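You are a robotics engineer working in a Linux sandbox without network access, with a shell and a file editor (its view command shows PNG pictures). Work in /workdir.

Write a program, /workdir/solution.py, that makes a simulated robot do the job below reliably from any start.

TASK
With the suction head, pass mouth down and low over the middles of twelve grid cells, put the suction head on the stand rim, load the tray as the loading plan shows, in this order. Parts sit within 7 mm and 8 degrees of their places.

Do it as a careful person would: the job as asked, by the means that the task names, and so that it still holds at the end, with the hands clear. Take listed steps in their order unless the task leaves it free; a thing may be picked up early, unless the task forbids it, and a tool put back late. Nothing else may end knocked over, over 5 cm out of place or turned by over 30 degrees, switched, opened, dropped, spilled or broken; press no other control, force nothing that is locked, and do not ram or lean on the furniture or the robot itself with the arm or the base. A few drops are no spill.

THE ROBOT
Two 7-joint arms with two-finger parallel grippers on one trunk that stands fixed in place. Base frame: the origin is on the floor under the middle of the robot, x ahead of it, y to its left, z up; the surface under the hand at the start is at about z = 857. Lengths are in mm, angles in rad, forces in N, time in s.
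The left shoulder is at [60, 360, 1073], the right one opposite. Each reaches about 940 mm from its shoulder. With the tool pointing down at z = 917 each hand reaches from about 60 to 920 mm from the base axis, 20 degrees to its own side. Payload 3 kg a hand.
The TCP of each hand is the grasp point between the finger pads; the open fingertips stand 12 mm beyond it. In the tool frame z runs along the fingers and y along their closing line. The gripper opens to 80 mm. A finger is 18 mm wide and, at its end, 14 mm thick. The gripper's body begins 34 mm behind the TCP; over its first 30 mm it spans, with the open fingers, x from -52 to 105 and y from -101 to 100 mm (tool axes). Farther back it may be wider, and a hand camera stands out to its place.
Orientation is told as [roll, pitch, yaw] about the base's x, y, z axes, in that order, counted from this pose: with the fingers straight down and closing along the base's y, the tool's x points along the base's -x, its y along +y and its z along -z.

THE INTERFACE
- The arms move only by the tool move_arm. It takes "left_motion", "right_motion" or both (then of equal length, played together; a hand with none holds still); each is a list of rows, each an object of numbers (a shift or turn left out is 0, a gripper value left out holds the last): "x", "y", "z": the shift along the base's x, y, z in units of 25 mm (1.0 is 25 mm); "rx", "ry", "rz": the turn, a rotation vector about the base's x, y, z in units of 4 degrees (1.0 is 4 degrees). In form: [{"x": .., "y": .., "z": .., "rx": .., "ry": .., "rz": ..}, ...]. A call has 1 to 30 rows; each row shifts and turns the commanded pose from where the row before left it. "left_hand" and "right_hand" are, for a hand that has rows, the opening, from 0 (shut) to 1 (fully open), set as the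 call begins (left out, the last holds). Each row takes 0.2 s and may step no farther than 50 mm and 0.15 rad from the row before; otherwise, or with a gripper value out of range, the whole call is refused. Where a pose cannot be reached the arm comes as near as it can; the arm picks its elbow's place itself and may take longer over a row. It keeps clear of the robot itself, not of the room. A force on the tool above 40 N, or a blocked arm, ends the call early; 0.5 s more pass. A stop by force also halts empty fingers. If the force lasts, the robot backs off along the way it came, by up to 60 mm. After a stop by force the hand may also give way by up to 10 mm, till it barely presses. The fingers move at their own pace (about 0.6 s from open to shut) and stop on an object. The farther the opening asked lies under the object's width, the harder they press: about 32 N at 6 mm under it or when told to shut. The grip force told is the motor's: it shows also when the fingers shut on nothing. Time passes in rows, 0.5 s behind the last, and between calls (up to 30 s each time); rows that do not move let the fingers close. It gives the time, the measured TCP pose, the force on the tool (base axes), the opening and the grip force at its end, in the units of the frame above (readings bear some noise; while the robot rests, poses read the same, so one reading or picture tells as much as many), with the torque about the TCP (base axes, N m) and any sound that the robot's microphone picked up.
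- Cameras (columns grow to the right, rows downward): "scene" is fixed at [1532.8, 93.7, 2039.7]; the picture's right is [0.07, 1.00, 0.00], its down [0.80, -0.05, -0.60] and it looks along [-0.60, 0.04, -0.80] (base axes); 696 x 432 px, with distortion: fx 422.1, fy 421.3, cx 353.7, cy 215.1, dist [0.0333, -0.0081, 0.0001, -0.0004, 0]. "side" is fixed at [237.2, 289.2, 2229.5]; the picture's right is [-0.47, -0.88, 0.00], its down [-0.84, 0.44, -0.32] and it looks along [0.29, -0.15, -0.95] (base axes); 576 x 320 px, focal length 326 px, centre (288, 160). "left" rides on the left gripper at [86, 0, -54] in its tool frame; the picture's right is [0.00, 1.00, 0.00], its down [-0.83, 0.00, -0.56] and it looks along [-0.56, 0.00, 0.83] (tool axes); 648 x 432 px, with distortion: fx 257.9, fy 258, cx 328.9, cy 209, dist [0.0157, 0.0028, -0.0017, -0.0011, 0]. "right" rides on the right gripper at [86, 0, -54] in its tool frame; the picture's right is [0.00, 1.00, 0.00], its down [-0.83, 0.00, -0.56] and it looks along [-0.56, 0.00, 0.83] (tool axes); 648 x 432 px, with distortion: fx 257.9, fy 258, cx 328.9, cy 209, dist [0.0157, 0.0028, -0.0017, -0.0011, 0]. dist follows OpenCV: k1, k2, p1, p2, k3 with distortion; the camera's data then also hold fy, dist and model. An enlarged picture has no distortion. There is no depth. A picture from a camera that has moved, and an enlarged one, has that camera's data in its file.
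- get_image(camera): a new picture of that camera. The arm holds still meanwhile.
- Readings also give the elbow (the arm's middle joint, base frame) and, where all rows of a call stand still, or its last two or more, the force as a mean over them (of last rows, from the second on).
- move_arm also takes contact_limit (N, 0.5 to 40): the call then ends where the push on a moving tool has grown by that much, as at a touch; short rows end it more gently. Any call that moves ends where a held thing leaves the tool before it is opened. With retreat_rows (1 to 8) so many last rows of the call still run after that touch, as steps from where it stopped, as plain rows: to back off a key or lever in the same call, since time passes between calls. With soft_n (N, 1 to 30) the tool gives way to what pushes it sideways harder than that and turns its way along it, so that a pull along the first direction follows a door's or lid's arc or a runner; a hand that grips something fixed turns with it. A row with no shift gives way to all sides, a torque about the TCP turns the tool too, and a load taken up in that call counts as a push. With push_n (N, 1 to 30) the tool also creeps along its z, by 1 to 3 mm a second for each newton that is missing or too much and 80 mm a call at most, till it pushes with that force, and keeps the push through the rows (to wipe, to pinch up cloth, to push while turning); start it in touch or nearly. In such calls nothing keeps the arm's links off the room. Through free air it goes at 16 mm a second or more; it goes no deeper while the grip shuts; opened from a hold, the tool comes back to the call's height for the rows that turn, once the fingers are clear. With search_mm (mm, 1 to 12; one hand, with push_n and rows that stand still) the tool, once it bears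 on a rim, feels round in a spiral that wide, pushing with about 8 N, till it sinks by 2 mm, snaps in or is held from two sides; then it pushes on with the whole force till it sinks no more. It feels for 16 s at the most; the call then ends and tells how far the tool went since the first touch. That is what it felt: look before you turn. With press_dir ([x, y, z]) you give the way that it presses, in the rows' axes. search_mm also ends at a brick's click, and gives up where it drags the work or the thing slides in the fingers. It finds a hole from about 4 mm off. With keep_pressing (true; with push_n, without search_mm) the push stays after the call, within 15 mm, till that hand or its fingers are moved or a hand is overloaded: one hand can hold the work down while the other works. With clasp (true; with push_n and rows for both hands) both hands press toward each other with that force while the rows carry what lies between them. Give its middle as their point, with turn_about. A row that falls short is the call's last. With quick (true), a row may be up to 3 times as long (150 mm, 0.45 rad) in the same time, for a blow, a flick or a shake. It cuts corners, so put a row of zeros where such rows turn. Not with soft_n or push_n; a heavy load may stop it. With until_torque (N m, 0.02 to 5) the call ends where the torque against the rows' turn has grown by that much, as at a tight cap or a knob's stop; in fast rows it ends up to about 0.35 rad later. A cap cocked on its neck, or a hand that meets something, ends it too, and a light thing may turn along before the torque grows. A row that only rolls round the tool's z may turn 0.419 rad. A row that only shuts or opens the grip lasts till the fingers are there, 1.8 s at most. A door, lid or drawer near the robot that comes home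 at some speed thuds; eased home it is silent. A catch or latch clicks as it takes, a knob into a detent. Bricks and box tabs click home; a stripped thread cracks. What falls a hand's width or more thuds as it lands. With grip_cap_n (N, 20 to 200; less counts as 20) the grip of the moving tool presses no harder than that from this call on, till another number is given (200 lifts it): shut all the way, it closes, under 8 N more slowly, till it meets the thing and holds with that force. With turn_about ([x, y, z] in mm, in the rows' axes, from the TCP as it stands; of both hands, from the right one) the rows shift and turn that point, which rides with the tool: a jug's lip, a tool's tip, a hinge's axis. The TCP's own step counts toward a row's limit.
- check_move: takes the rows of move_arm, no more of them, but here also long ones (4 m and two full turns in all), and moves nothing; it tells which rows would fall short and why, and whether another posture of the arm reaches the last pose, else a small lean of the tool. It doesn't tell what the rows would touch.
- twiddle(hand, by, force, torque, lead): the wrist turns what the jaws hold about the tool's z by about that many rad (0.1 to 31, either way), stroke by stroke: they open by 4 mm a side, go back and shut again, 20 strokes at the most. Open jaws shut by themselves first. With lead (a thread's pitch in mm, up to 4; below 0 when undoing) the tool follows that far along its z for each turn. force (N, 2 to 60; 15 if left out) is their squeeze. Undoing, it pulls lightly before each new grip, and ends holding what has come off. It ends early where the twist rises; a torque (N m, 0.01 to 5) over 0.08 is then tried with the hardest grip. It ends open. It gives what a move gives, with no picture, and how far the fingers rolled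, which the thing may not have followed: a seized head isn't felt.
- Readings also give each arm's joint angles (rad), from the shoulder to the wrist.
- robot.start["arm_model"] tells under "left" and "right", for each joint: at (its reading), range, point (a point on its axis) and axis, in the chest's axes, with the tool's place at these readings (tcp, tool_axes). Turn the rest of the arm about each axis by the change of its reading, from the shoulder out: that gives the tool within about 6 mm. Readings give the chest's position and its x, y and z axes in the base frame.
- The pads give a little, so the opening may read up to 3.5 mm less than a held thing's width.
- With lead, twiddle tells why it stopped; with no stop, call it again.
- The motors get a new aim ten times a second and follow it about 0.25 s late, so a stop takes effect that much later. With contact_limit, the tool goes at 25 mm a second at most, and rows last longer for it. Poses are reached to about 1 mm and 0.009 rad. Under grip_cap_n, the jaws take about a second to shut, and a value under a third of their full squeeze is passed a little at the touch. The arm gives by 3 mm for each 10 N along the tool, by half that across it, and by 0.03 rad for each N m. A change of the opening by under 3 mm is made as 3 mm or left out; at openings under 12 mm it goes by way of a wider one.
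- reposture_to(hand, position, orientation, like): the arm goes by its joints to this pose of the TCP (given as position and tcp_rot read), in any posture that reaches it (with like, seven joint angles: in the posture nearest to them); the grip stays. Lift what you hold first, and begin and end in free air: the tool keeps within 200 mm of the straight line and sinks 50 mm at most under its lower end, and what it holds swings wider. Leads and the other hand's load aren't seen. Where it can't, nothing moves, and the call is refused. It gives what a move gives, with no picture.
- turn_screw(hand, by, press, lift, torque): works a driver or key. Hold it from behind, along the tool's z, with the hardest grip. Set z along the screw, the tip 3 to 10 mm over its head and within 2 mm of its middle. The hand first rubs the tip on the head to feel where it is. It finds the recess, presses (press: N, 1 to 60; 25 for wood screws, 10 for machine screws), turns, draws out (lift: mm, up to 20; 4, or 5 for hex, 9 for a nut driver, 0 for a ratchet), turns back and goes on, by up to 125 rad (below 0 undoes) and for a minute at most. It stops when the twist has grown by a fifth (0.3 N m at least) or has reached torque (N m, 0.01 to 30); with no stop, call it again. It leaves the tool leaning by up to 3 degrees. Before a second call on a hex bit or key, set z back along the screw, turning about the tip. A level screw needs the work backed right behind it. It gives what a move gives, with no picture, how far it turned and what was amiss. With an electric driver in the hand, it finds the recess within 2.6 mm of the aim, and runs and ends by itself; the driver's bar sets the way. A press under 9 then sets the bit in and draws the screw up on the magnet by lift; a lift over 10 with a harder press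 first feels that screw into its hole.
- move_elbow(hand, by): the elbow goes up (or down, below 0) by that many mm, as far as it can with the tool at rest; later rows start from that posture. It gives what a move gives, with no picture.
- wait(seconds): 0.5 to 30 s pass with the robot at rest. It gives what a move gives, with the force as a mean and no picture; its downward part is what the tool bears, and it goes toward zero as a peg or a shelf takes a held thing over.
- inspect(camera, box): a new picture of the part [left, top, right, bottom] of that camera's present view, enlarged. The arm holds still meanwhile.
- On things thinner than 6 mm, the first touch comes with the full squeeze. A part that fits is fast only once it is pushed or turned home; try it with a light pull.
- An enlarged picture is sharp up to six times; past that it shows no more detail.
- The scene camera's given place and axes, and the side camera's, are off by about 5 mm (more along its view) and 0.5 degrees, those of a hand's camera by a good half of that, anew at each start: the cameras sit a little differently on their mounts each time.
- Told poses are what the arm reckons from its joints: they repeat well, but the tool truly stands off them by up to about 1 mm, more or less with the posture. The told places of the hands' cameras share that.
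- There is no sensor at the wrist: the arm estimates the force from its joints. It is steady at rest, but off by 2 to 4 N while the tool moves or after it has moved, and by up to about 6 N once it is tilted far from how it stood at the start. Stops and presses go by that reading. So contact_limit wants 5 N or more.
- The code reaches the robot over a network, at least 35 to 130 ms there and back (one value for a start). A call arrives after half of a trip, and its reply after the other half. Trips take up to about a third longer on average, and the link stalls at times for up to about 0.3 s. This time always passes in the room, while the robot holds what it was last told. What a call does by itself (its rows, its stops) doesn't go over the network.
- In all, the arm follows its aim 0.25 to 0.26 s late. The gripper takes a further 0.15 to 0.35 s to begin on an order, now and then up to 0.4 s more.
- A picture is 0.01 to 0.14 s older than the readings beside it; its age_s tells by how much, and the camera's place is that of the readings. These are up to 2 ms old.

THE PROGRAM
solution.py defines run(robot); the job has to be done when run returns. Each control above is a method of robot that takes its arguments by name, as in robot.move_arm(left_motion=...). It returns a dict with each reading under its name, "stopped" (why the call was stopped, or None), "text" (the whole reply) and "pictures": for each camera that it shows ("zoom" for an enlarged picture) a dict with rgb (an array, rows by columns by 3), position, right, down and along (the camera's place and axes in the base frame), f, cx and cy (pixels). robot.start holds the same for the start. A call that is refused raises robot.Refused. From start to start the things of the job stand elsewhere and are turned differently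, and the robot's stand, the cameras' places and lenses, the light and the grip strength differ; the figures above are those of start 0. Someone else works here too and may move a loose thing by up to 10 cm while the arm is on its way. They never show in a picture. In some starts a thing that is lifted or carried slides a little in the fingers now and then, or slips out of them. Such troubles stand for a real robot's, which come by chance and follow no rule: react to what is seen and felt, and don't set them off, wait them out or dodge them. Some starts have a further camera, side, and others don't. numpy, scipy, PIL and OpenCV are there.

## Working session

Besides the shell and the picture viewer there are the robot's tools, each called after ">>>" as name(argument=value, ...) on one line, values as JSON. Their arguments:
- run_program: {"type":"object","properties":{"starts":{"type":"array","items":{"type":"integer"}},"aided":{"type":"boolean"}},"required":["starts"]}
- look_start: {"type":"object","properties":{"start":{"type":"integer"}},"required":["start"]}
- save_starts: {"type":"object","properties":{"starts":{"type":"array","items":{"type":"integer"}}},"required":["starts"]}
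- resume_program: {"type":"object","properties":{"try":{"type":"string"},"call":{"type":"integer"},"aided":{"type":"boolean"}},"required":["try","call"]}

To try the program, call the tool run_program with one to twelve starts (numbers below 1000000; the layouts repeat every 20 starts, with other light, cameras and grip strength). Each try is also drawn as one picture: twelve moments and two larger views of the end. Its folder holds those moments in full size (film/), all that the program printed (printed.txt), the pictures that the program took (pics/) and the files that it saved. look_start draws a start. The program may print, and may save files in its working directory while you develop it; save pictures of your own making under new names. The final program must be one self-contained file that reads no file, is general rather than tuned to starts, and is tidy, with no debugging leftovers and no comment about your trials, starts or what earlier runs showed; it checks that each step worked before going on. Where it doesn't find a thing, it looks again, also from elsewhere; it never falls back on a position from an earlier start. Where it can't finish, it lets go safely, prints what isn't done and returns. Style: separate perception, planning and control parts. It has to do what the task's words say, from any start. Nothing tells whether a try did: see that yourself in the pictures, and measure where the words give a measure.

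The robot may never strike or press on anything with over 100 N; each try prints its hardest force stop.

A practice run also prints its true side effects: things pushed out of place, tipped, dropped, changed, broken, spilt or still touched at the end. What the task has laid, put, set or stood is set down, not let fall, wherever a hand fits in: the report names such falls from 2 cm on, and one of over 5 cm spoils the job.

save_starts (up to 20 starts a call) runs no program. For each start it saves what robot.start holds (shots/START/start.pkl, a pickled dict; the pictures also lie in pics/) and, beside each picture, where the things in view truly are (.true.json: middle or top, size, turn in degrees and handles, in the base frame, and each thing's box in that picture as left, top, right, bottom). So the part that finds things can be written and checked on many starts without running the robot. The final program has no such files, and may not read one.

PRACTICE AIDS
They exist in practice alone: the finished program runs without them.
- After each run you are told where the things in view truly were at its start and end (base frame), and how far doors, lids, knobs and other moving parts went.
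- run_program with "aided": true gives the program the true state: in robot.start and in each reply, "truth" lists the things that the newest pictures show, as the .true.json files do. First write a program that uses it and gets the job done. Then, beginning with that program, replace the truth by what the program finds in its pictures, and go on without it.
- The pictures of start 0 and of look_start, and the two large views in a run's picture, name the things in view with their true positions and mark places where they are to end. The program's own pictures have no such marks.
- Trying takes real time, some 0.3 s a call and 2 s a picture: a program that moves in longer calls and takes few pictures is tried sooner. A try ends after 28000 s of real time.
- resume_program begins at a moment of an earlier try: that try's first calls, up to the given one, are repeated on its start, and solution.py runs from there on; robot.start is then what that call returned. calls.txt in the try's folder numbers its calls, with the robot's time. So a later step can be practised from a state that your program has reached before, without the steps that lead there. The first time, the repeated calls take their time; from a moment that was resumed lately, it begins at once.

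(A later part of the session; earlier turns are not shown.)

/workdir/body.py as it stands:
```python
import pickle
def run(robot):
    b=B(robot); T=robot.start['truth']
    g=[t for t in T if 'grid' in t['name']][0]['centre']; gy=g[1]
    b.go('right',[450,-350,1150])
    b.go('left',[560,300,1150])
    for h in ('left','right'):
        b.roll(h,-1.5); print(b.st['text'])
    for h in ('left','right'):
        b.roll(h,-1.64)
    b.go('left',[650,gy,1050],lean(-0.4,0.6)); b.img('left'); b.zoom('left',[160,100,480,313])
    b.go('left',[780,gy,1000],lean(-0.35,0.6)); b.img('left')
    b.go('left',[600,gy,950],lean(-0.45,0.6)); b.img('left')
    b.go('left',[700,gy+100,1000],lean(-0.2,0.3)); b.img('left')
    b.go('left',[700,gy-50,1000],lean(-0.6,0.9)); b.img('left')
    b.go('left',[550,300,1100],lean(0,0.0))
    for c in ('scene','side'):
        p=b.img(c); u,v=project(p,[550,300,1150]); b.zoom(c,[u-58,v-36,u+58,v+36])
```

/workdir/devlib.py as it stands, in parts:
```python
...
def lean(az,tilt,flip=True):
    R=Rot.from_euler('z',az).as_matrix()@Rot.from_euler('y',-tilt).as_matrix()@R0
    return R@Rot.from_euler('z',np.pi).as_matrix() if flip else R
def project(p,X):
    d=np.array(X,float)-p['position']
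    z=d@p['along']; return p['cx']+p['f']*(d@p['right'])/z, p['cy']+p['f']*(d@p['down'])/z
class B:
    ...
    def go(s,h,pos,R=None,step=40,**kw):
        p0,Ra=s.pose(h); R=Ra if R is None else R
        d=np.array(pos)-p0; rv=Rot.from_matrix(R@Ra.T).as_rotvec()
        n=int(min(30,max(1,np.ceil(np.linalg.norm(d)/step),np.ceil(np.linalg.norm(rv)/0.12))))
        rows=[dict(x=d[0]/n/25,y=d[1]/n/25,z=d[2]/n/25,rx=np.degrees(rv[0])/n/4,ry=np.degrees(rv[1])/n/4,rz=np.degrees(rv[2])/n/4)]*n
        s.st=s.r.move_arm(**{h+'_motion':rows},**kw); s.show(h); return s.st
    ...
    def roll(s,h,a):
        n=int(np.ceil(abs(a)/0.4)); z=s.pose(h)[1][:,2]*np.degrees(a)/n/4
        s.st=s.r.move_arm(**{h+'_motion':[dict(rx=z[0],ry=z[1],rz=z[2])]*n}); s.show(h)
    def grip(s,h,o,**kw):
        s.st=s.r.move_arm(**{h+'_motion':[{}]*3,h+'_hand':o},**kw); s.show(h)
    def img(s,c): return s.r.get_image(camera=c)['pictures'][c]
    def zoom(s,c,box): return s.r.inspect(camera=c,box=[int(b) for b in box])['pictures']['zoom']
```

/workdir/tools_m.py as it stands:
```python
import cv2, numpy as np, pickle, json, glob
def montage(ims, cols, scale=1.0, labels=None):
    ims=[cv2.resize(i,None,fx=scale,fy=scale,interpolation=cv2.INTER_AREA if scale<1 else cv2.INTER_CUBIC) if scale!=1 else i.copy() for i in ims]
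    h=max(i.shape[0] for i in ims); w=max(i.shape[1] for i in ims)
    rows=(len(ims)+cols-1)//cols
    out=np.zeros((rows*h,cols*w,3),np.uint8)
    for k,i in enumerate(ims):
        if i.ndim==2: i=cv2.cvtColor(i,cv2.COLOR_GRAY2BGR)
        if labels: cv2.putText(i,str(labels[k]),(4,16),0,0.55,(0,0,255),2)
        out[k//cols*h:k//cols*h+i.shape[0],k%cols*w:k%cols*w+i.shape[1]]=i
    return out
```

>>> run_program(starts=[0], aided=true)

```text
start 0: the program ran to its end; ended at 16 s after 22 calls; force stops 0; side effects: none; picture: runs/003_start0/film.png
truly, at the start (base frame, mm): suction head middle [755.0, -151.0, 890.0], turned 169.0 degrees; steel cell grid middle [802.0, 102.0, 817.0], turned -90.0 degrees; stand rim top [850.0, -172.0, 860.0], turned -90.0 degrees; aluminium blank middle [800.0, 479.0, 900.0], turned 169.0 degrees; aluminium blank middle [667.0, 439.0, 900.0], turned -84.0 degrees; aluminium blank middle [574.0, 680.0, 900.0], turned 132.0 degrees; aluminium blank middle [464.0, 435.0, 900.0], turned -41.0 degrees; aluminium blank middle [853.0, 549.0, 900.0], turned -76.0 degrees; aluminium blank middle [494.0, 614.0, 903.0], turned 13.0 degrees; brass blank middle [677.0, 666.0, 900.0], turned 61.0 degrees; brass blank middle [823.0, 682.0, 900.0], turned -18.0 degrees; machined bush middle [545.0, -639.0, 902.0], turned -83.0 degrees; machined bush middle [432.0, -558.0, 899.0], turned 163.0 degrees; machined bush middle [402.0, -661.0, 899.0], turned 58.0 degrees; square cover plate middle [522.0, -285.0, 871.0], turned -89.0 degrees; vent button middle [755.0, -151.0, 922.0], slid to -0.0 (shut 0.0, open 3.0)
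truly, at the end (base frame, mm): suction head middle [755.0, -151.0, 890.0], turned 169.0 degrees; steel cell grid middle [802.0, 102.0, 817.0], turned -90.0 degrees; stand rim top [850.0, -172.0, 860.0], turned -90.0 degrees; aluminium blank middle [800.0, 479.0, 900.0], turned 169.0 degrees; aluminium blank middle [667.0, 439.0, 900.0], turned -84.0 degrees; aluminium blank middle [574.0, 680.0, 900.0], turned 132.0 degrees; aluminium blank middle [464.0, 435.0, 900.0], turned -41.0 degrees; aluminium blank middle [853.0, 549.0, 900.0], turned -76.0 degrees; aluminium blank middle [494.0, 614.0, 903.0], turned 13.0 degrees; brass blank middle [677.0, 666.0, 900.0], turned 61.0 degrees; brass blank middle [823.0, 682.0, 900.0], turned -18.0 degrees; machined bush middle [545.0, -639.0, 902.0], turned -83.0 degrees; machined bush middle [432.0, -558.0, 899.0], turned 163.0 degrees; machined bush middle [402.0, -661.0, 899.0], turned 58.0 degrees; square cover plate middle [524.0, -390.0, 871.0], turned -94.0 degrees; square cover plate middle [522.0, -285.0, 871.0], turned -89.0 degrees
truly, parts that move: vent button slides from 0 (shut) to 3 (open) mm: -0 at the start, -0 to -0 on the way, -0 at the end
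1
right_joint angles: [0.398, -0.562, -0.309, 2.388, -0.169, 1.3, -1.328]
right_elbow: [-23.8, -422.9, 1382.0]
right joints allow a turn about the tool's z of: [4.538, -3.142]
chest position: [-0.1, -0.2, 1073.1]
chest axes: [[1.0, 0.0, 0.0], [0.0, 1.0, -0.0001], [0.0, 0.0001, 1.0]]
left [558.2, 300.9, 1149.9] [-0.004, -0.002, 2.885] F [-0.1, 0.3, -1.5] gap 80.1 0.0 q [-2.026, -1.724, 0.805, 1.934, 1.428, 2.337, 2.07] None ['left hand out of reach, approached as far as the arm can: row 5 (row 5: joint 2, 7 at its end (1 is at the shoulder); short by 1.0 mm and 0.262 rad)']
right [450.2, -350.0, 1149.6] [-0.003, -0.002, -3.138] F [0.3, 0.4, -0.4] gap 80.1 0.1 q [0.763, -0.661, -0.593, 2.375, -0.354, 1.354, -2.791] None []
left [559.4, 299.2, 1149.1] [-0.004, -0.002, 2.885] F [-0.6, 0.2, -0.4] gap 80.1 0.1 q [-2.023, -1.724, 0.806, 1.932, 1.429, 2.335, 2.075] None ['left hand out of reach, approached as far as the arm can: row 1 (row 1: joint 2, 7 at its end (1 is at the shoulder); short by 33.0 mm and 0.087 rad)']
left [560.0, 298.7, 1148.4] [0.004, 0.009, 2.877] F [0.0, 0.8, 0.1] gap 80.1 0.0 q [-2.019, -1.723, 0.81, 1.939, 1.44, 2.332, 2.072] None ['left hand out of reach, approached as far as the arm can: row 1 (row 1: joint 2, 7 at its end (1 is at the shoulder); short by 35.0 mm and 0.07 rad)']
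left [560.6, 295.6, 1144.9] [0.003, 0.009, 2.866] F [-0.2, 0.2, 0.2] gap 80.1 0.0 q [-2.011, -1.73, 0.815, 1.944, 1.445, 2.328, 2.07] None ['left hand out of reach, approached as far as the arm can: row 1 (row 1: joint 2, 7 at its end (1 is at the shoulder); short by 32.0 mm and 0.07 rad)']
left [561.9, 295.5, 1143.1] [0.002, 0.017, 2.868] F [-1.1, 0.2, -0.3] gap 80.1 0.0 q [-2.007, -1.733, 0.819, 1.951, 1.454, 2.32, 2.075] None ['left hand out of reach, approached as far as the arm can: row 1 (row 1: joint 2, 7 at its end (1 is at the shoulder); short by 35.0 mm and 0.052 rad)']
left [563.4, 293.2, 1141.4] [0.0, 0.031, 2.852] F [-0.6, -0.5, -1.0] gap 80.1 0.0 q [-1.983, -1.723, 0.834, 1.962, 1.454, 2.292, 2.072] None ['left hand out of reach, approached as far as the arm can: row 1 (row 1: joint 2, 7 at its end (1 is at the shoulder); short by 36.0 mm and 0.105 rad)']
left [562.4, 293.2, 1140.3] [-0.002, 0.031, 2.852] F [-0.1, -0.4, -0.9] gap 80.1 0.0 q [-1.979, -1.726, 0.834, 1.969, 1.454, 2.292, 2.072] None ['left hand out of reach, approached as far as the arm can: row 1 (row 1: joint 2, 7 at its end (1 is at the shoulder); short by 14.0 mm and 0.087 rad)']
```

```bash
cd /workdir; sed -i "s/b.roll(h,-1.5); print(b.st\['text'\])/b.roll(h,1.5 if h=='left' else -1.5)/; s/b.roll(h,-1.64)/b.roll(h,1.64 if h=='left' else -1.64)/" body.py; cat devlib.py body.py > solution.py
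```

```text
(no output)
```

>>> run_program(starts=[0], aided=true)

```text
start 0: the program ran to its end; ended at 24 s after 22 calls; force stops 0; side effects: none; picture: runs/004_start0/film.png
truly, at the start (base frame, mm): suction head middle [755.0, -151.0, 890.0], turned 169.0 degrees; steel cell grid middle [802.0, 102.0, 817.0], turned -90.0 degrees; stand rim top [850.0, -172.0, 860.0], turned -90.0 degrees; aluminium blank middle [800.0, 479.0, 900.0], turned 169.0 degrees; aluminium blank middle [667.0, 439.0, 900.0], turned -84.0 degrees; aluminium blank middle [574.0, 680.0, 900.0], turned 132.0 degrees; aluminium blank middle [464.0, 435.0, 900.0], turned -41.0 degrees; aluminium blank middle [853.0, 549.0, 900.0], turned -76.0 degrees; aluminium blank middle [494.0, 614.0, 903.0], turned 13.0 degrees; brass blank middle [677.0, 666.0, 900.0], turned 61.0 degrees; brass blank middle [823.0, 682.0, 900.0], turned -18.0 degrees; machined bush middle [545.0, -639.0, 902.0], turned -83.0 degrees; machined bush middle [432.0, -558.0, 899.0], turned 163.0 degrees; machined bush middle [402.0, -661.0, 899.0], turned 58.0 degrees; square cover plate middle [522.0, -285.0, 871.0], turned -89.0 degrees; vent button middle [755.0, -151.0, 922.0], slid to -0.0 (shut 0.0, open 3.0)
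truly, at the end (base frame, mm): suction head middle [755.0, -151.0, 890.0], turned 169.0 degrees; steel cell grid middle [802.0, 102.0, 817.0], turned -90.0 degrees; stand rim top [850.0, -172.0, 860.0], turned -90.0 degrees; aluminium blank middle [800.0, 479.0, 900.0], turned 169.0 degrees; aluminium blank middle [667.0, 439.0, 900.0], turned -84.0 degrees; aluminium blank middle [574.0, 680.0, 900.0], turned 132.0 degrees; aluminium blank middle [464.0, 435.0, 900.0], turned -41.0 degrees; aluminium blank middle [853.0, 549.0, 900.0], turned -76.0 degrees; aluminium blank middle [494.0, 614.0, 903.0], turned 13.0 degrees; brass blank middle [677.0, 666.0, 900.0], turned 61.0 degrees; brass blank middle [823.0, 682.0, 900.0], turned -18.0 degrees; machined bush middle [545.0, -639.0, 902.0], turned -83.0 degrees; machined bush middle [432.0, -558.0, 899.0], turned 163.0 degrees; machined bush middle [402.0, -661.0, 899.0], turned 58.0 degrees; square cover plate middle [524.0, -390.0, 871.0], turned -94.0 degrees; square cover plate middle [522.0, -285.0, 871.0], turned -89.0 degrees
truly, parts that move: vent button slides from 0 (shut) to 3 (open) mm: -0 at the start, -0 to -0 on the way, -0 at the end; sliding carrier plate slides from 0 (shut) to 240 (open) mm: 0 at the start, 0 to 0 on the way, 0 at the end
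right [450.1, -350.2, 1149.8] [0.002, -0.002, 0.002] F [0.2, 1.4, 0.8] gap 80.1 0.0 q [0.103, -0.536, -0.066, 2.395, -0.033, 1.281, 0.054] None []
left [559.9, 299.4, 1150.4] [0.0, 0.002, 0.0] F [-0.4, -0.5, -1.1] gap 80.1 0.0 q [0.091, -0.178, 0.028, 2.065, 0.007, 1.257, 0.117] None []
left [560.0, 299.8, 1150.3] [-0.004, 0.0, -1.499] F [0.0, 0.6, -1.7] gap 80.1 0.0 q [0.194, -0.176, -0.07, 2.063, -0.01, 1.26, -1.37] None []
right [449.7, -349.6, 1149.5] [0.002, 0.0, 1.51] F [-0.7, -0.2, 1.0] gap 80.1 0.1 q [0.398, -0.562, -0.309, 2.388, -0.169, 1.3, -1.328] None []
left [560.0, 300.4, 1149.8] [0.001, -0.002, 3.138] F [-0.8, 0.2, -1.3] gap 80.1 0.1 q [0.311, -0.182, -0.178, 2.066, -0.033, 1.255, -3.0] None []
right [449.5, -349.9, 1149.9] [-0.002, 0.0, -3.134] F [1.3, -0.2, 0.3] gap 80.1 0.1 q [0.763, -0.663, -0.592, 2.379, -0.358, 1.353, -2.793] None []
left [650.0, 102.1, 1050.5] [0.002, 0.594, 2.744] F [-0.5, 0.7, -0.7] gap 80.1 0.0 q [0.45, 0.12, -0.038, 2.21, -0.012, 0.22, -3.117] None []
left [780.4, 102.2, 999.2] [-0.005, 0.599, 2.781] F [-1.3, 0.3, -1.7] gap 80.1 0.1 q [0.375, 0.522, -0.031, 1.751, 0.059, 0.269, -3.201] None []
left [599.7, 101.7, 950.8] [0.005, 0.606, 2.697] F [-0.3, -0.3, -1.7] gap 80.1 0.1 q [0.415, 0.213, 0.03, 2.416, -0.009, -0.091, -3.138] None []
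left [699.9, 201.8, 999.7] [0.0, 0.293, 2.939] F [-1.1, 0.6, -1.2] gap 80.1 0.1 q [0.361, 0.283, -0.122, 1.981, 0.037, 0.586, -3.124] None []
left [699.9, 52.7, 1000.2] [0.002, 0.908, 2.545] F [-1.9, -0.7, -1.8] gap 80.1 0.0 q [-0.059, 0.483, 0.567, 2.101, 0.168, -0.276, -3.588] None []
left [550.3, 299.5, 1099.6] [-0.002, -0.002, 3.141] F [-0.3, -0.7, -1.6] gap 80.1 0.0 q [-0.251, -0.192, 0.354, 2.197, 0.073, 1.127, -3.075] None []
```

```bash
cd /workdir; cat > mon.py <<'E'
import sys
from tools_m import *
d=sorted(glob.glob('runs/*'))[-1] if sys.argv[1]=='last' else glob.glob('runs/'+sys.argv[1]+'*')[0]
fs=sorted(glob.glob(d+'/pics/*.png')); fs=[f for f in fs if '/000' not in f]
a=int(sys.argv[2]) if len(sys.argv)>2 else 0; n=int(sys.argv[3]) if len(sys.argv)>3 else 9
cols=int(sys.argv[4]) if len(sys.argv)>4 else 3; sc=float(sys.argv[5]) if len(sys.argv)>5 else 1
print(d,len(fs)); fs=fs[a:a+n]
cv2.imwrite('v/a.png',montage([cv2.imread(f) for f in fs],cols,sc,[f.split('/')[-1][:-4] for f in fs]))
E
python3 mon.py last
```

```text
runs/004_start0 10
```

View /workdir/v/a.png

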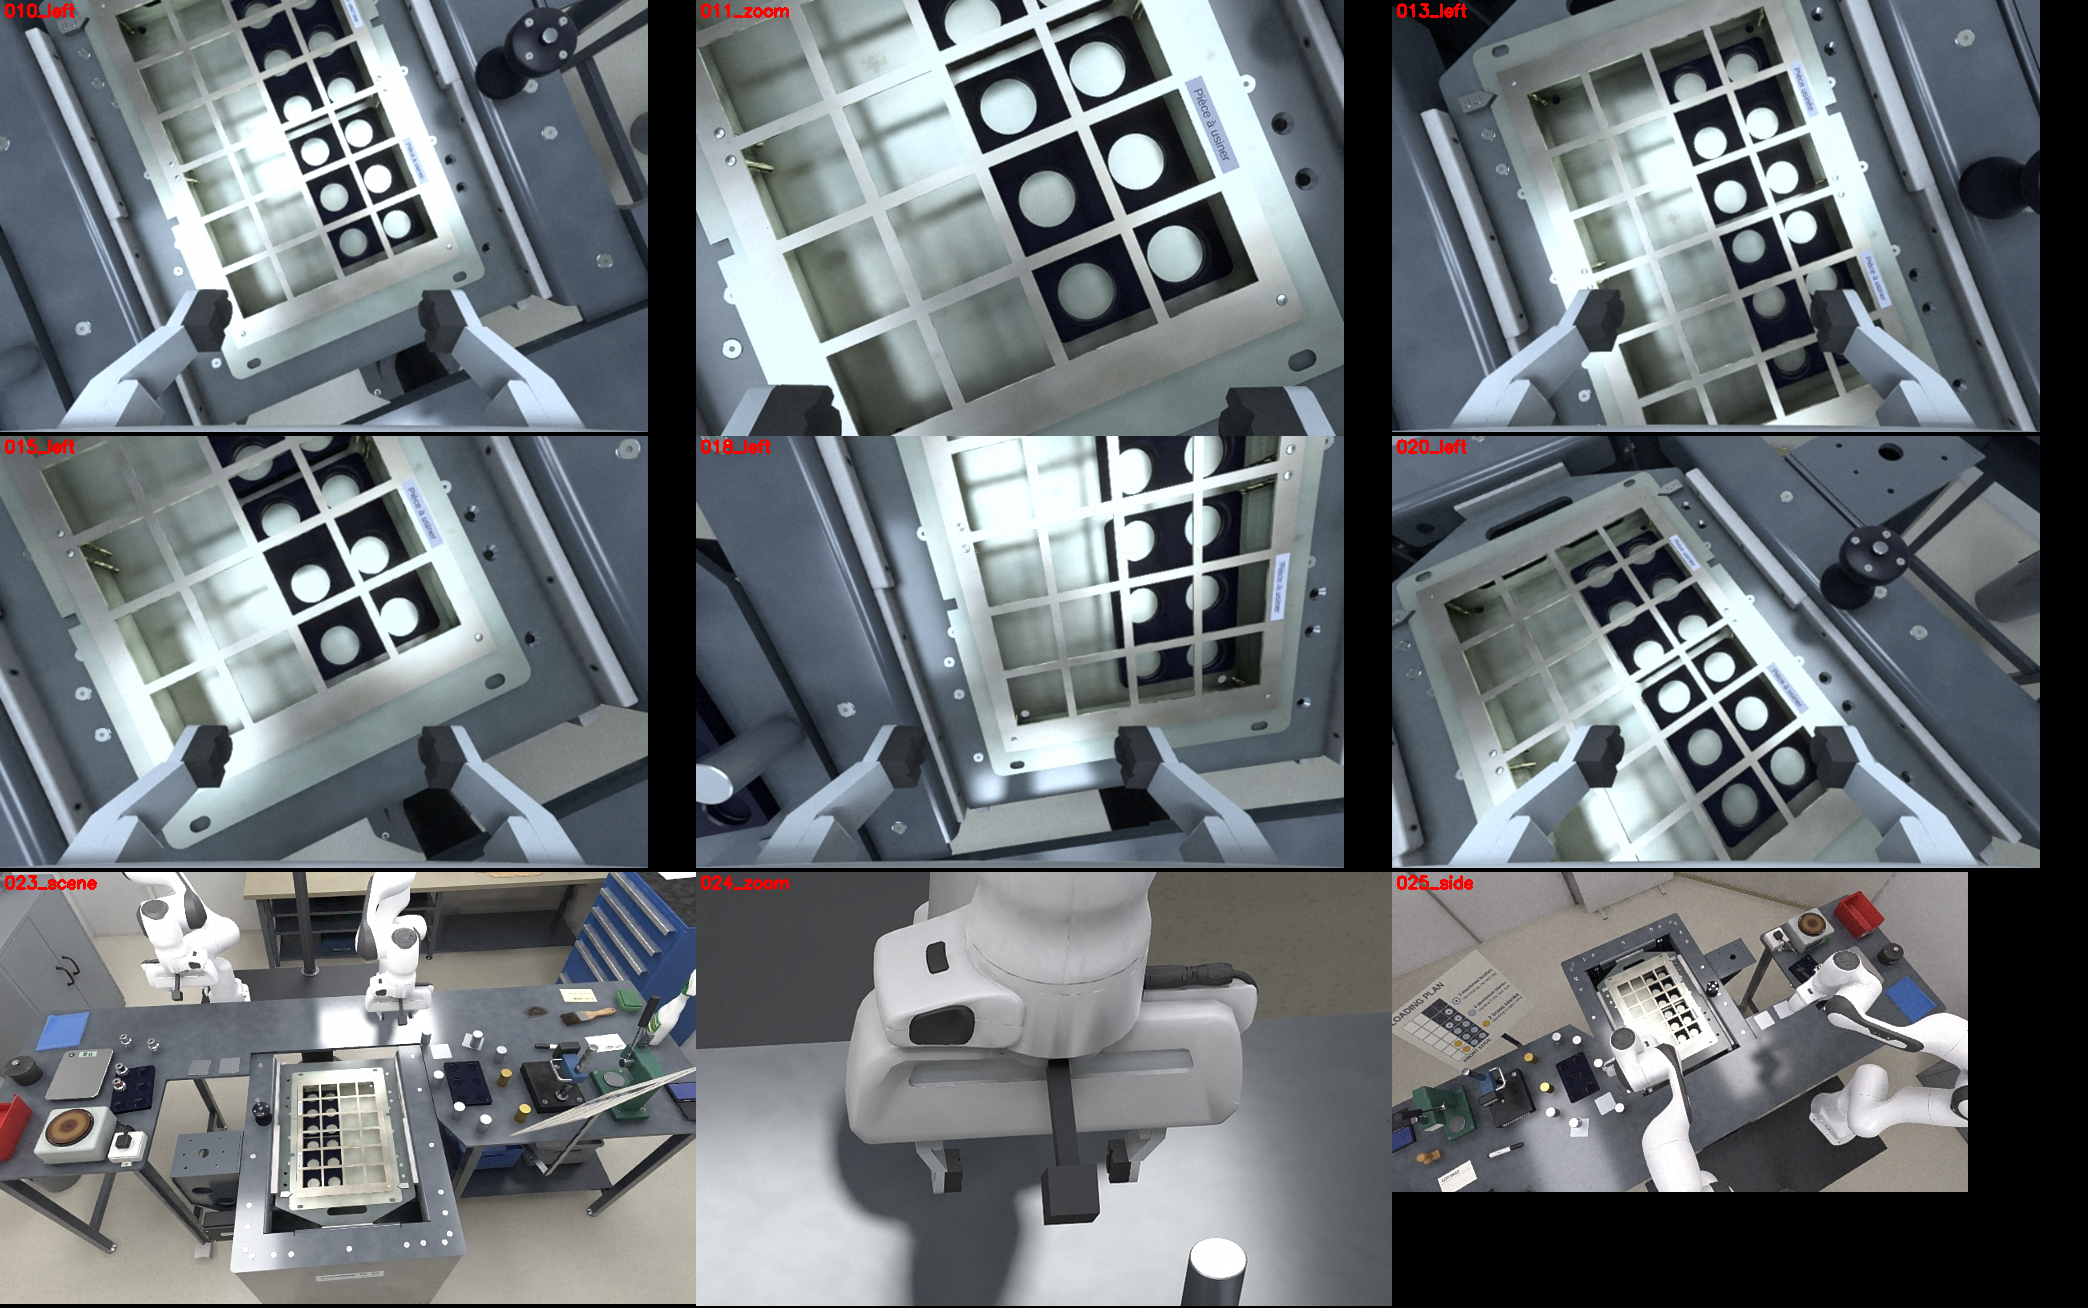

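```bash
cd /workdir; cat >> tools_m.py <<'E'
def load(f):
    p=json.load(open(f[:-4]+'.json'))
    for k in ('position','right','down','along','dist'):
        if k in p: p[k]=np.array(p[k],float)
    p['rgb']=cv2.imread(f)[:,:,::-1].copy()
    return p
def proj(p,X):
    d=np.asarray(X,float)-p['position']
    z=d@p['along']; x=d@p['right']/z; y=d@p['down']/z
    if 'dist' in p:
        k1,k2,p1,p2,k3=p['dist']; r2=x*x+y*y; s=1+k1*r2+k2*r2*r2
        x,y=x*s+2*p1*x*y+p2*(r2+2*x*x), y*s+p1*(r2+2*y*y)+2*p2*x*y
    return np.stack([p['cx']+p['f']*x,p['cy']+p.get('fy',p['f'])*y],-1)
def rect(p,cx,cy,z,hx,hy,s):
    xs=cx+hx-np.arange(int(2*hx*s))/s; ys=cy+hy-np.arange(int(2*hy*s))/s
    X=np.stack(np.broadcast_arrays(xs[:,None],ys[None,:],z),-1)
    uv=proj(p,X).astype(np.float32)
    return cv2.remap(p['rgb'][:,:,::-1],uv[...,0],uv[...,1],cv2.INTER_CUBIC)
E
python3 -c "
from tools_m import *
ims=[]
for z in (840,805):
  for n in ('010_left','013_left','018_left','020_left'):
    p=load(f'runs/004_start0/pics/{n}.png')
    im=rect(p,802,102,z,250,160,1.4)
    for k in range(-200,201,50):
        cv2.line(im,(0,int((250-k)*1.4)),(15,int((250-k)*1.4)),(0,0,255)); cv2.line(im,(int((160-k)*1.4),0),(int((160-k)*1.4),15),(0,0,255))
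    ims.append(im)
cv2.imwrite('v/a.png',montage(ims,4))
"
```

```text
(no output)
```

View /workdir/v/a.png

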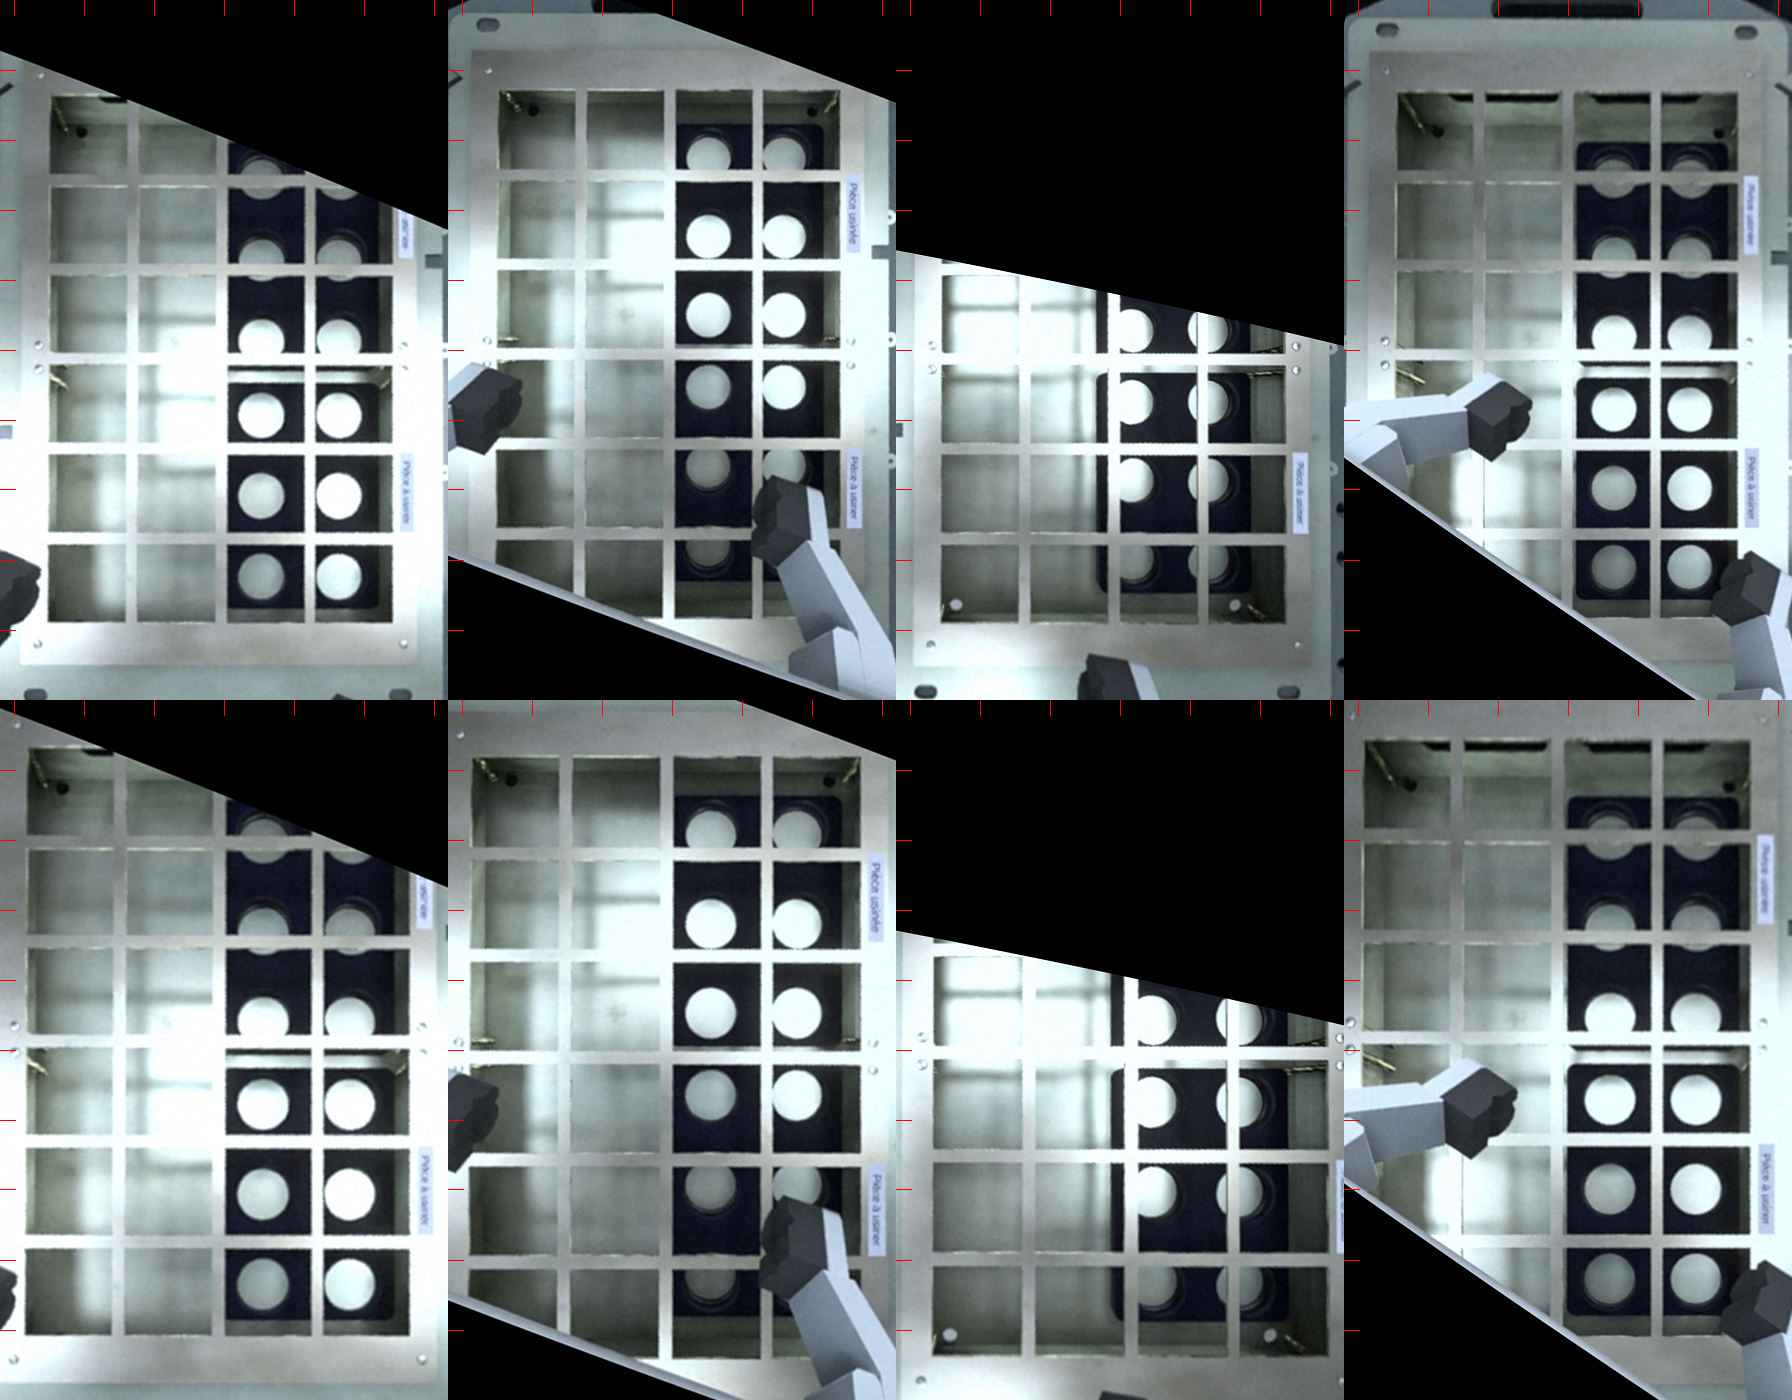

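```bash
cd /workdir; cat > t1.py <<'E'
from tools_m import *
for run,a,b in (('004','010_left','011_zoom'),('002','009_right','010_zoom'),('002','012_right','013_zoom'),('002','016_right','017_zoom'),('002','004_left','005_zoom'),('004','023_scene','024_zoom')):
    w=load(f'runs/{run}_start0/pics/{a}.png'); z=load(f'runs/{run}_start0/pics/{b}.png')
    H,W=z['rgb'].shape[:2]
    u,v=np.meshgrid(np.arange(W)+.5,np.arange(H)+.5)
    D=z['along']+((u-z['cx'])/z['f'])[...,None]*z['right']+((v-z['cy'])/z['f'])[...,None]*z['down']
    uv=(proj(w,z['position']+300*D)-.5).astype(np.float32)
    im=cv2.remap(w['rgb'],uv[...,0],uv[...,1],cv2.INTER_CUBIC)
    g1=cv2.cvtColor(im,cv2.COLOR_RGB2GRAY).astype(np.float32); k=z['f']/w['f']
    g2=cv2.GaussianBlur(cv2.cvtColor(z['rgb'],cv2.COLOR_RGB2GRAY).astype(np.float32),(0,0),0.6*k)
    cc,M=cv2.findTransformECC(g2,g1,np.eye(2,3,dtype=np.float32),cv2.MOTION_AFFINE)
    c=np.array([W/2,H/2]); print(a,k,cc,(M[:,:2]@c+M[:,2]-c)/k,M[:,:2].round(4).ravel(), z['f'],z['cx'],z['cy'],W,H)
E
python3 t1.py
```

```text
010_left 2.039162466072121 0.9788541565972656 [ 0.1962549  -0.01163765] [ 1.0009e+00 -7.0000e-04  4.0000e-04  1.0026e+00] 525.9 341.1 222.6 648 436
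009_right 3.6072120977122917 0.9948436580476897 [-0.0415371  -0.11568908] [ 9.997e-01  1.500e-03 -2.000e-04  9.969e-01] 930.3 323.2 95.4 648 436
012_right 2.1713842574641338 0.9868968715712769 [0.06452813 0.1025793 ] [1.0014e+00 0.0000e+00 1.0000e-04 1.0032e+00] 560.0 278.3 365.9 648 436
016_right 2.1713842574641338 0.9961093245916787 [-0.06401314 -0.03552053] [ 9.9950e-01 -9.0000e-04  1.0000e-04  1.0009e+00] 560.0 278.3 365.9 648 436
004_left 2.039162466072121 0.997131320255207 [-0.14433813 -0.0680836 ] [ 9.9850e-01  4.0000e-04 -3.0000e-04  1.0003e+00] 525.9 341.1 222.6 648 436
023_scene 6.01255626628761 0.96506162168319 [0.18686702 0.0494981 ] [0.996  0.0055 0.0042 0.9981] 2537.9 82.1 722.4 696 434
```

```bash
cd /workdir; cat > body.py <<'E'
def run(robot):
    b=B(robot); T=robot.start['truth']
    g=[t for t in T if 'grid' in t['name']][0]['centre']; gy=g[1]
    h=[t for t in T if 'suction' in t['name']][0]['centre']
    bs=[t for t in T if 'bush' in t['name']]
    b.go('right',[450,-350,1150])
    b.go('left',[560,300,1150])
    b.roll('left',3.14)
    def zoomat(c,X,r):
        p=b.img(c); u,v=project(p,X); k=r*p['f']/((np.array(X)-p['position'])@p['along'])
        b.zoom(c,[max(0,u-1.5*k),max(0,v-k),min(648,u+1.5*k),min(432,v+k)])
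    b.go('left',[650,gy-32,950],lean(-0.4,0.6)); zoomat('left',[704,gy-32,800],35); zoomat('left',[768,gy-96,800],35)
    b.go('left',[760,gy-60,950],lean(-0.4,0.6)); zoomat('left',[800,gy-64,800],70)
    b.go('left',[560,300,1150])
    # side views
    b.go('right',[h[0]-110,h[1],990],lean(0.3,0.0,False)); 
    b.go('right',[h[0]-110,h[1]-20,980],lean(0.3,0.5,False)); zoomat('right',h,50)
    b.go('right',[450,-350,1150],lean(0,0,False))
    p=bs[1]['centre']
    b.go('right',[p[0]-70,p[1]+40,985],lean(-0.5,0.5,False)); zoomat('right',p,45)
    b.go('right',[520,-560,990],lean(-0.5,0.4,False)); zoomat('right',[590,-635,900],55)
    b.go('right',[450,-200,1200],lean(0,0,False))
    b.go('right',[560,0,1200],lean(1.3,0.5,False))
    b.go('left',[620,220,1100],lean(0,0.0)); zoomat('right',[620,220,1150],130)
    b.grip('left',0.0); zoomat('right',[620,220,1110],45)
E
cat devlib.py body.py > solution.py
```

```text
(no output)
```

>>> run_program(starts=[0], aided=true)

```text
start 0: the program ran to its end; ended at 36 s after 31 calls; force stops 0; side effects: none; picture: runs/005_start0/film.png
truly, at the start (base frame, mm): suction head middle [755.0, -151.0, 890.0], turned 169.0 degrees; steel cell grid middle [802.0, 102.0, 817.0], turned -90.0 degrees; stand rim top [850.0, -172.0, 860.0], turned -90.0 degrees; aluminium blank middle [800.0, 479.0, 900.0], turned 169.0 degrees; aluminium blank middle [667.0, 439.0, 900.0], turned -84.0 degrees; aluminium blank middle [574.0, 680.0, 900.0], turned 132.0 degrees; aluminium blank middle [464.0, 435.0, 900.0], turned -41.0 degrees; aluminium blank middle [853.0, 549.0, 900.0], turned -76.0 degrees; aluminium blank middle [494.0, 614.0, 903.0], turned 13.0 degrees; brass blank middle [677.0, 666.0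, 900.0], turned 61.0 degrees; brass blank middle [823.0, 682.0, 900.0], turned -18.0 degrees; machined bush middle [545.0, -639.0, 902.0], turned -83.0 degrees; machined bush middle [432.0, -558.0, 899.0], turned 163.0 degrees; machined bush middle [402.0, -661.0, 899.0], turned 58.0 degrees; square cover plate middle [522.0, -285.0, 871.0], turned -89.0 degrees; vent button middle [755.0, -151.0, 922.0], slid to -0.0 (shut 0.0, open 3.0)
truly, at the end (base frame, mm): suction head middle [755.0, -151.0, 890.0], turned 169.0 degrees; steel cell grid middle [802.0, 102.0, 817.0], turned -90.0 degrees; stand rim top [850.0, -172.0, 860.0], turned -90.0 degrees; aluminium blank middle [800.0, 479.0, 900.0], turned 169.0 degrees; aluminium blank middle [667.0, 439.0, 900.0], turned -84.0 degrees; aluminium blank middle [574.0, 680.0, 900.0], turned 132.0 degrees; aluminium blank middle [464.0, 435.0, 900.0], turned -41.0 degrees; aluminium blank middle [853.0, 549.0, 900.0], turned -76.0 degrees; aluminium blank middle [494.0, 614.0, 903.0], turned 13.0 degrees; brass blank middle [677.0, 666.0, 900.0], turned 61.0 degrees; brass blank middle [823.0, 682.0, 900.0], turned -18.0 degrees; machined bush middle [545.0, -639.0, 902.0], turned -83.0 degrees; machined bush middle [432.0, -558.0, 899.0], turned 163.0 degrees; machined bush middle [402.0, -661.0, 899.0], turned 58.0 degrees; sliding carrier plate middle [780.0, 106.0, 826.0], slid to 0.0 (shut 0.0, open 240.0); black nest plate middle [704.0, 37.0, 800.0], turned -90.0 degrees
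truly, parts that move: vent button slides from 0 (shut) to 3 (open) mm: -0 at the start, -0 to -0 on the way, -0 at the end; sliding carrier plate slides from 0 (shut) to 240 (open) mm: 0 at the start, 0 to 0 on the way, 0 at the end
right [450.0, -350.1, 1150.3] [0.002, -0.002, 0.002] F [-0.1, 1.5, 0.8] gap 80.1 0.0 q [0.103, -0.536, -0.066, 2.393, -0.033, 1.281, 0.054] None []
left [559.2, 300.0, 1150.0] [-0.002, 0.0, 0.002] F [-0.6, -0.5, -1.6] gap 80.1 0.0 q [0.089, -0.18, 0.028, 2.068, 0.007, 1.253, 0.115] None []
left [559.5, 299.1, 1150.0] [0.005, -0.002, 3.138] F [-0.3, 1.3, -2.0] gap 80.1 0.0 q [0.314, -0.182, -0.182, 2.066, -0.03, 1.255, -3.0] None []
left [650.6, 70.9, 950.4] [0.007, 0.602, 2.751] F [-0.6, -0.1, -0.4] gap 80.1 0.1 q [0.508, 0.344, -0.073, 2.199, -0.154, -0.002, -2.934] None []
left [759.0, 42.1, 950.5] [-0.003, 0.6, 2.746] F [0.1, 0.7, -1.3] gap 80.1 0.0 q [0.424, 0.611, -0.003, 1.745, -0.086, 0.187, -3.037] None []
left [560.6, 300.3, 1148.8] [-0.002, 0.6, 2.746] F [-1.5, -1.0, -1.3] gap 80.1 0.1 q [0.188, -0.426, -0.082, 2.515, 0.276, 0.487, -3.641] None []
right [645.2, -150.6, 989.3] [0.003, 0.003, 0.303] F [-0.8, 1.0, 1.9] gap 80.1 0.1 q [0.26, 0.304, 0.091, 1.881, -0.028, 0.962, 0.059] None []
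right [645.2, -172.0, 980.7] [-0.005, -0.499, 0.295] F [-0.5, 0.4, 1.9] gap 80.1 0.1 q [0.25, 0.173, 0.054, 2.299, -0.093, 0.173, 0.093] None []
right [450.0, -349.0, 1150.2] [0.009, -0.011, 0.0] F [0.4, 0.2, 0.9] gap 80.1 0.0 q [0.077, -0.541, -0.044, 2.4, -0.016, 1.271, 0.044] None []
right [361.7, -518.3, 985.2] [-0.005, -0.495, -0.501] F [-0.3, 2.1, 1.8] gap 80.1 0.0 q [-1.216, -1.108, 1.056, 3.032, 1.401, 0.784, -0.838] None []
right [520.1, -559.8, 989.8] [0.003, -0.394, -0.501] F [-2.1, -0.4, 2.1] gap 80.1 0.1 q [-1.796, -0.817, 1.415, 2.496, 1.267, 0.756, -0.744] None []
right [449.4, -199.5, 1199.4] [-0.002, -0.007, 0.003] F [0.0, -0.6, 0.5] gap 80.1 0.1 q [-1.072, -1.044, 0.909, 2.124, 0.77, 1.752, -0.321] None []
right [560.6, -0.1, 1199.5] [0.004, -0.498, 1.297] F [-1.3, -1.3, 1.2] gap 80.1 0.1 q [-1.147, -0.618, 1.351, 1.847, 1.086, 1.316, -1.297] None []
left [619.8, 219.8, 1100.5] [0.0, 0.0, 3.133] F [-1.4, 1.3, -0.5] gap 80.1 0.0 q [0.103, 0.07, 0.147, 1.908, -0.01, 1.166, -2.897] None []
left [620.0, 219.9, 1100.0] [0.002, 0.0, 3.138] F [-1.1, 1.1, -1.2] gap 0.0 24.8 q [0.103, 0.068, 0.145, 1.909, -0.01, 1.164, -2.894] None []
```

```bash
cd /workdir; python3 -c "
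from tools_m import *
fs=sorted(glob.glob('runs/005*/pics/*zoom.png'))
cv2.imwrite('v/a.png',montage([cv2.convertScaleAbs((255*(cv2.imread(f)/255)**0.7)) for f in fs],3,1,[f.split('/')[-1][:-4] for f in fs]))"
```

```text
(no output)
```

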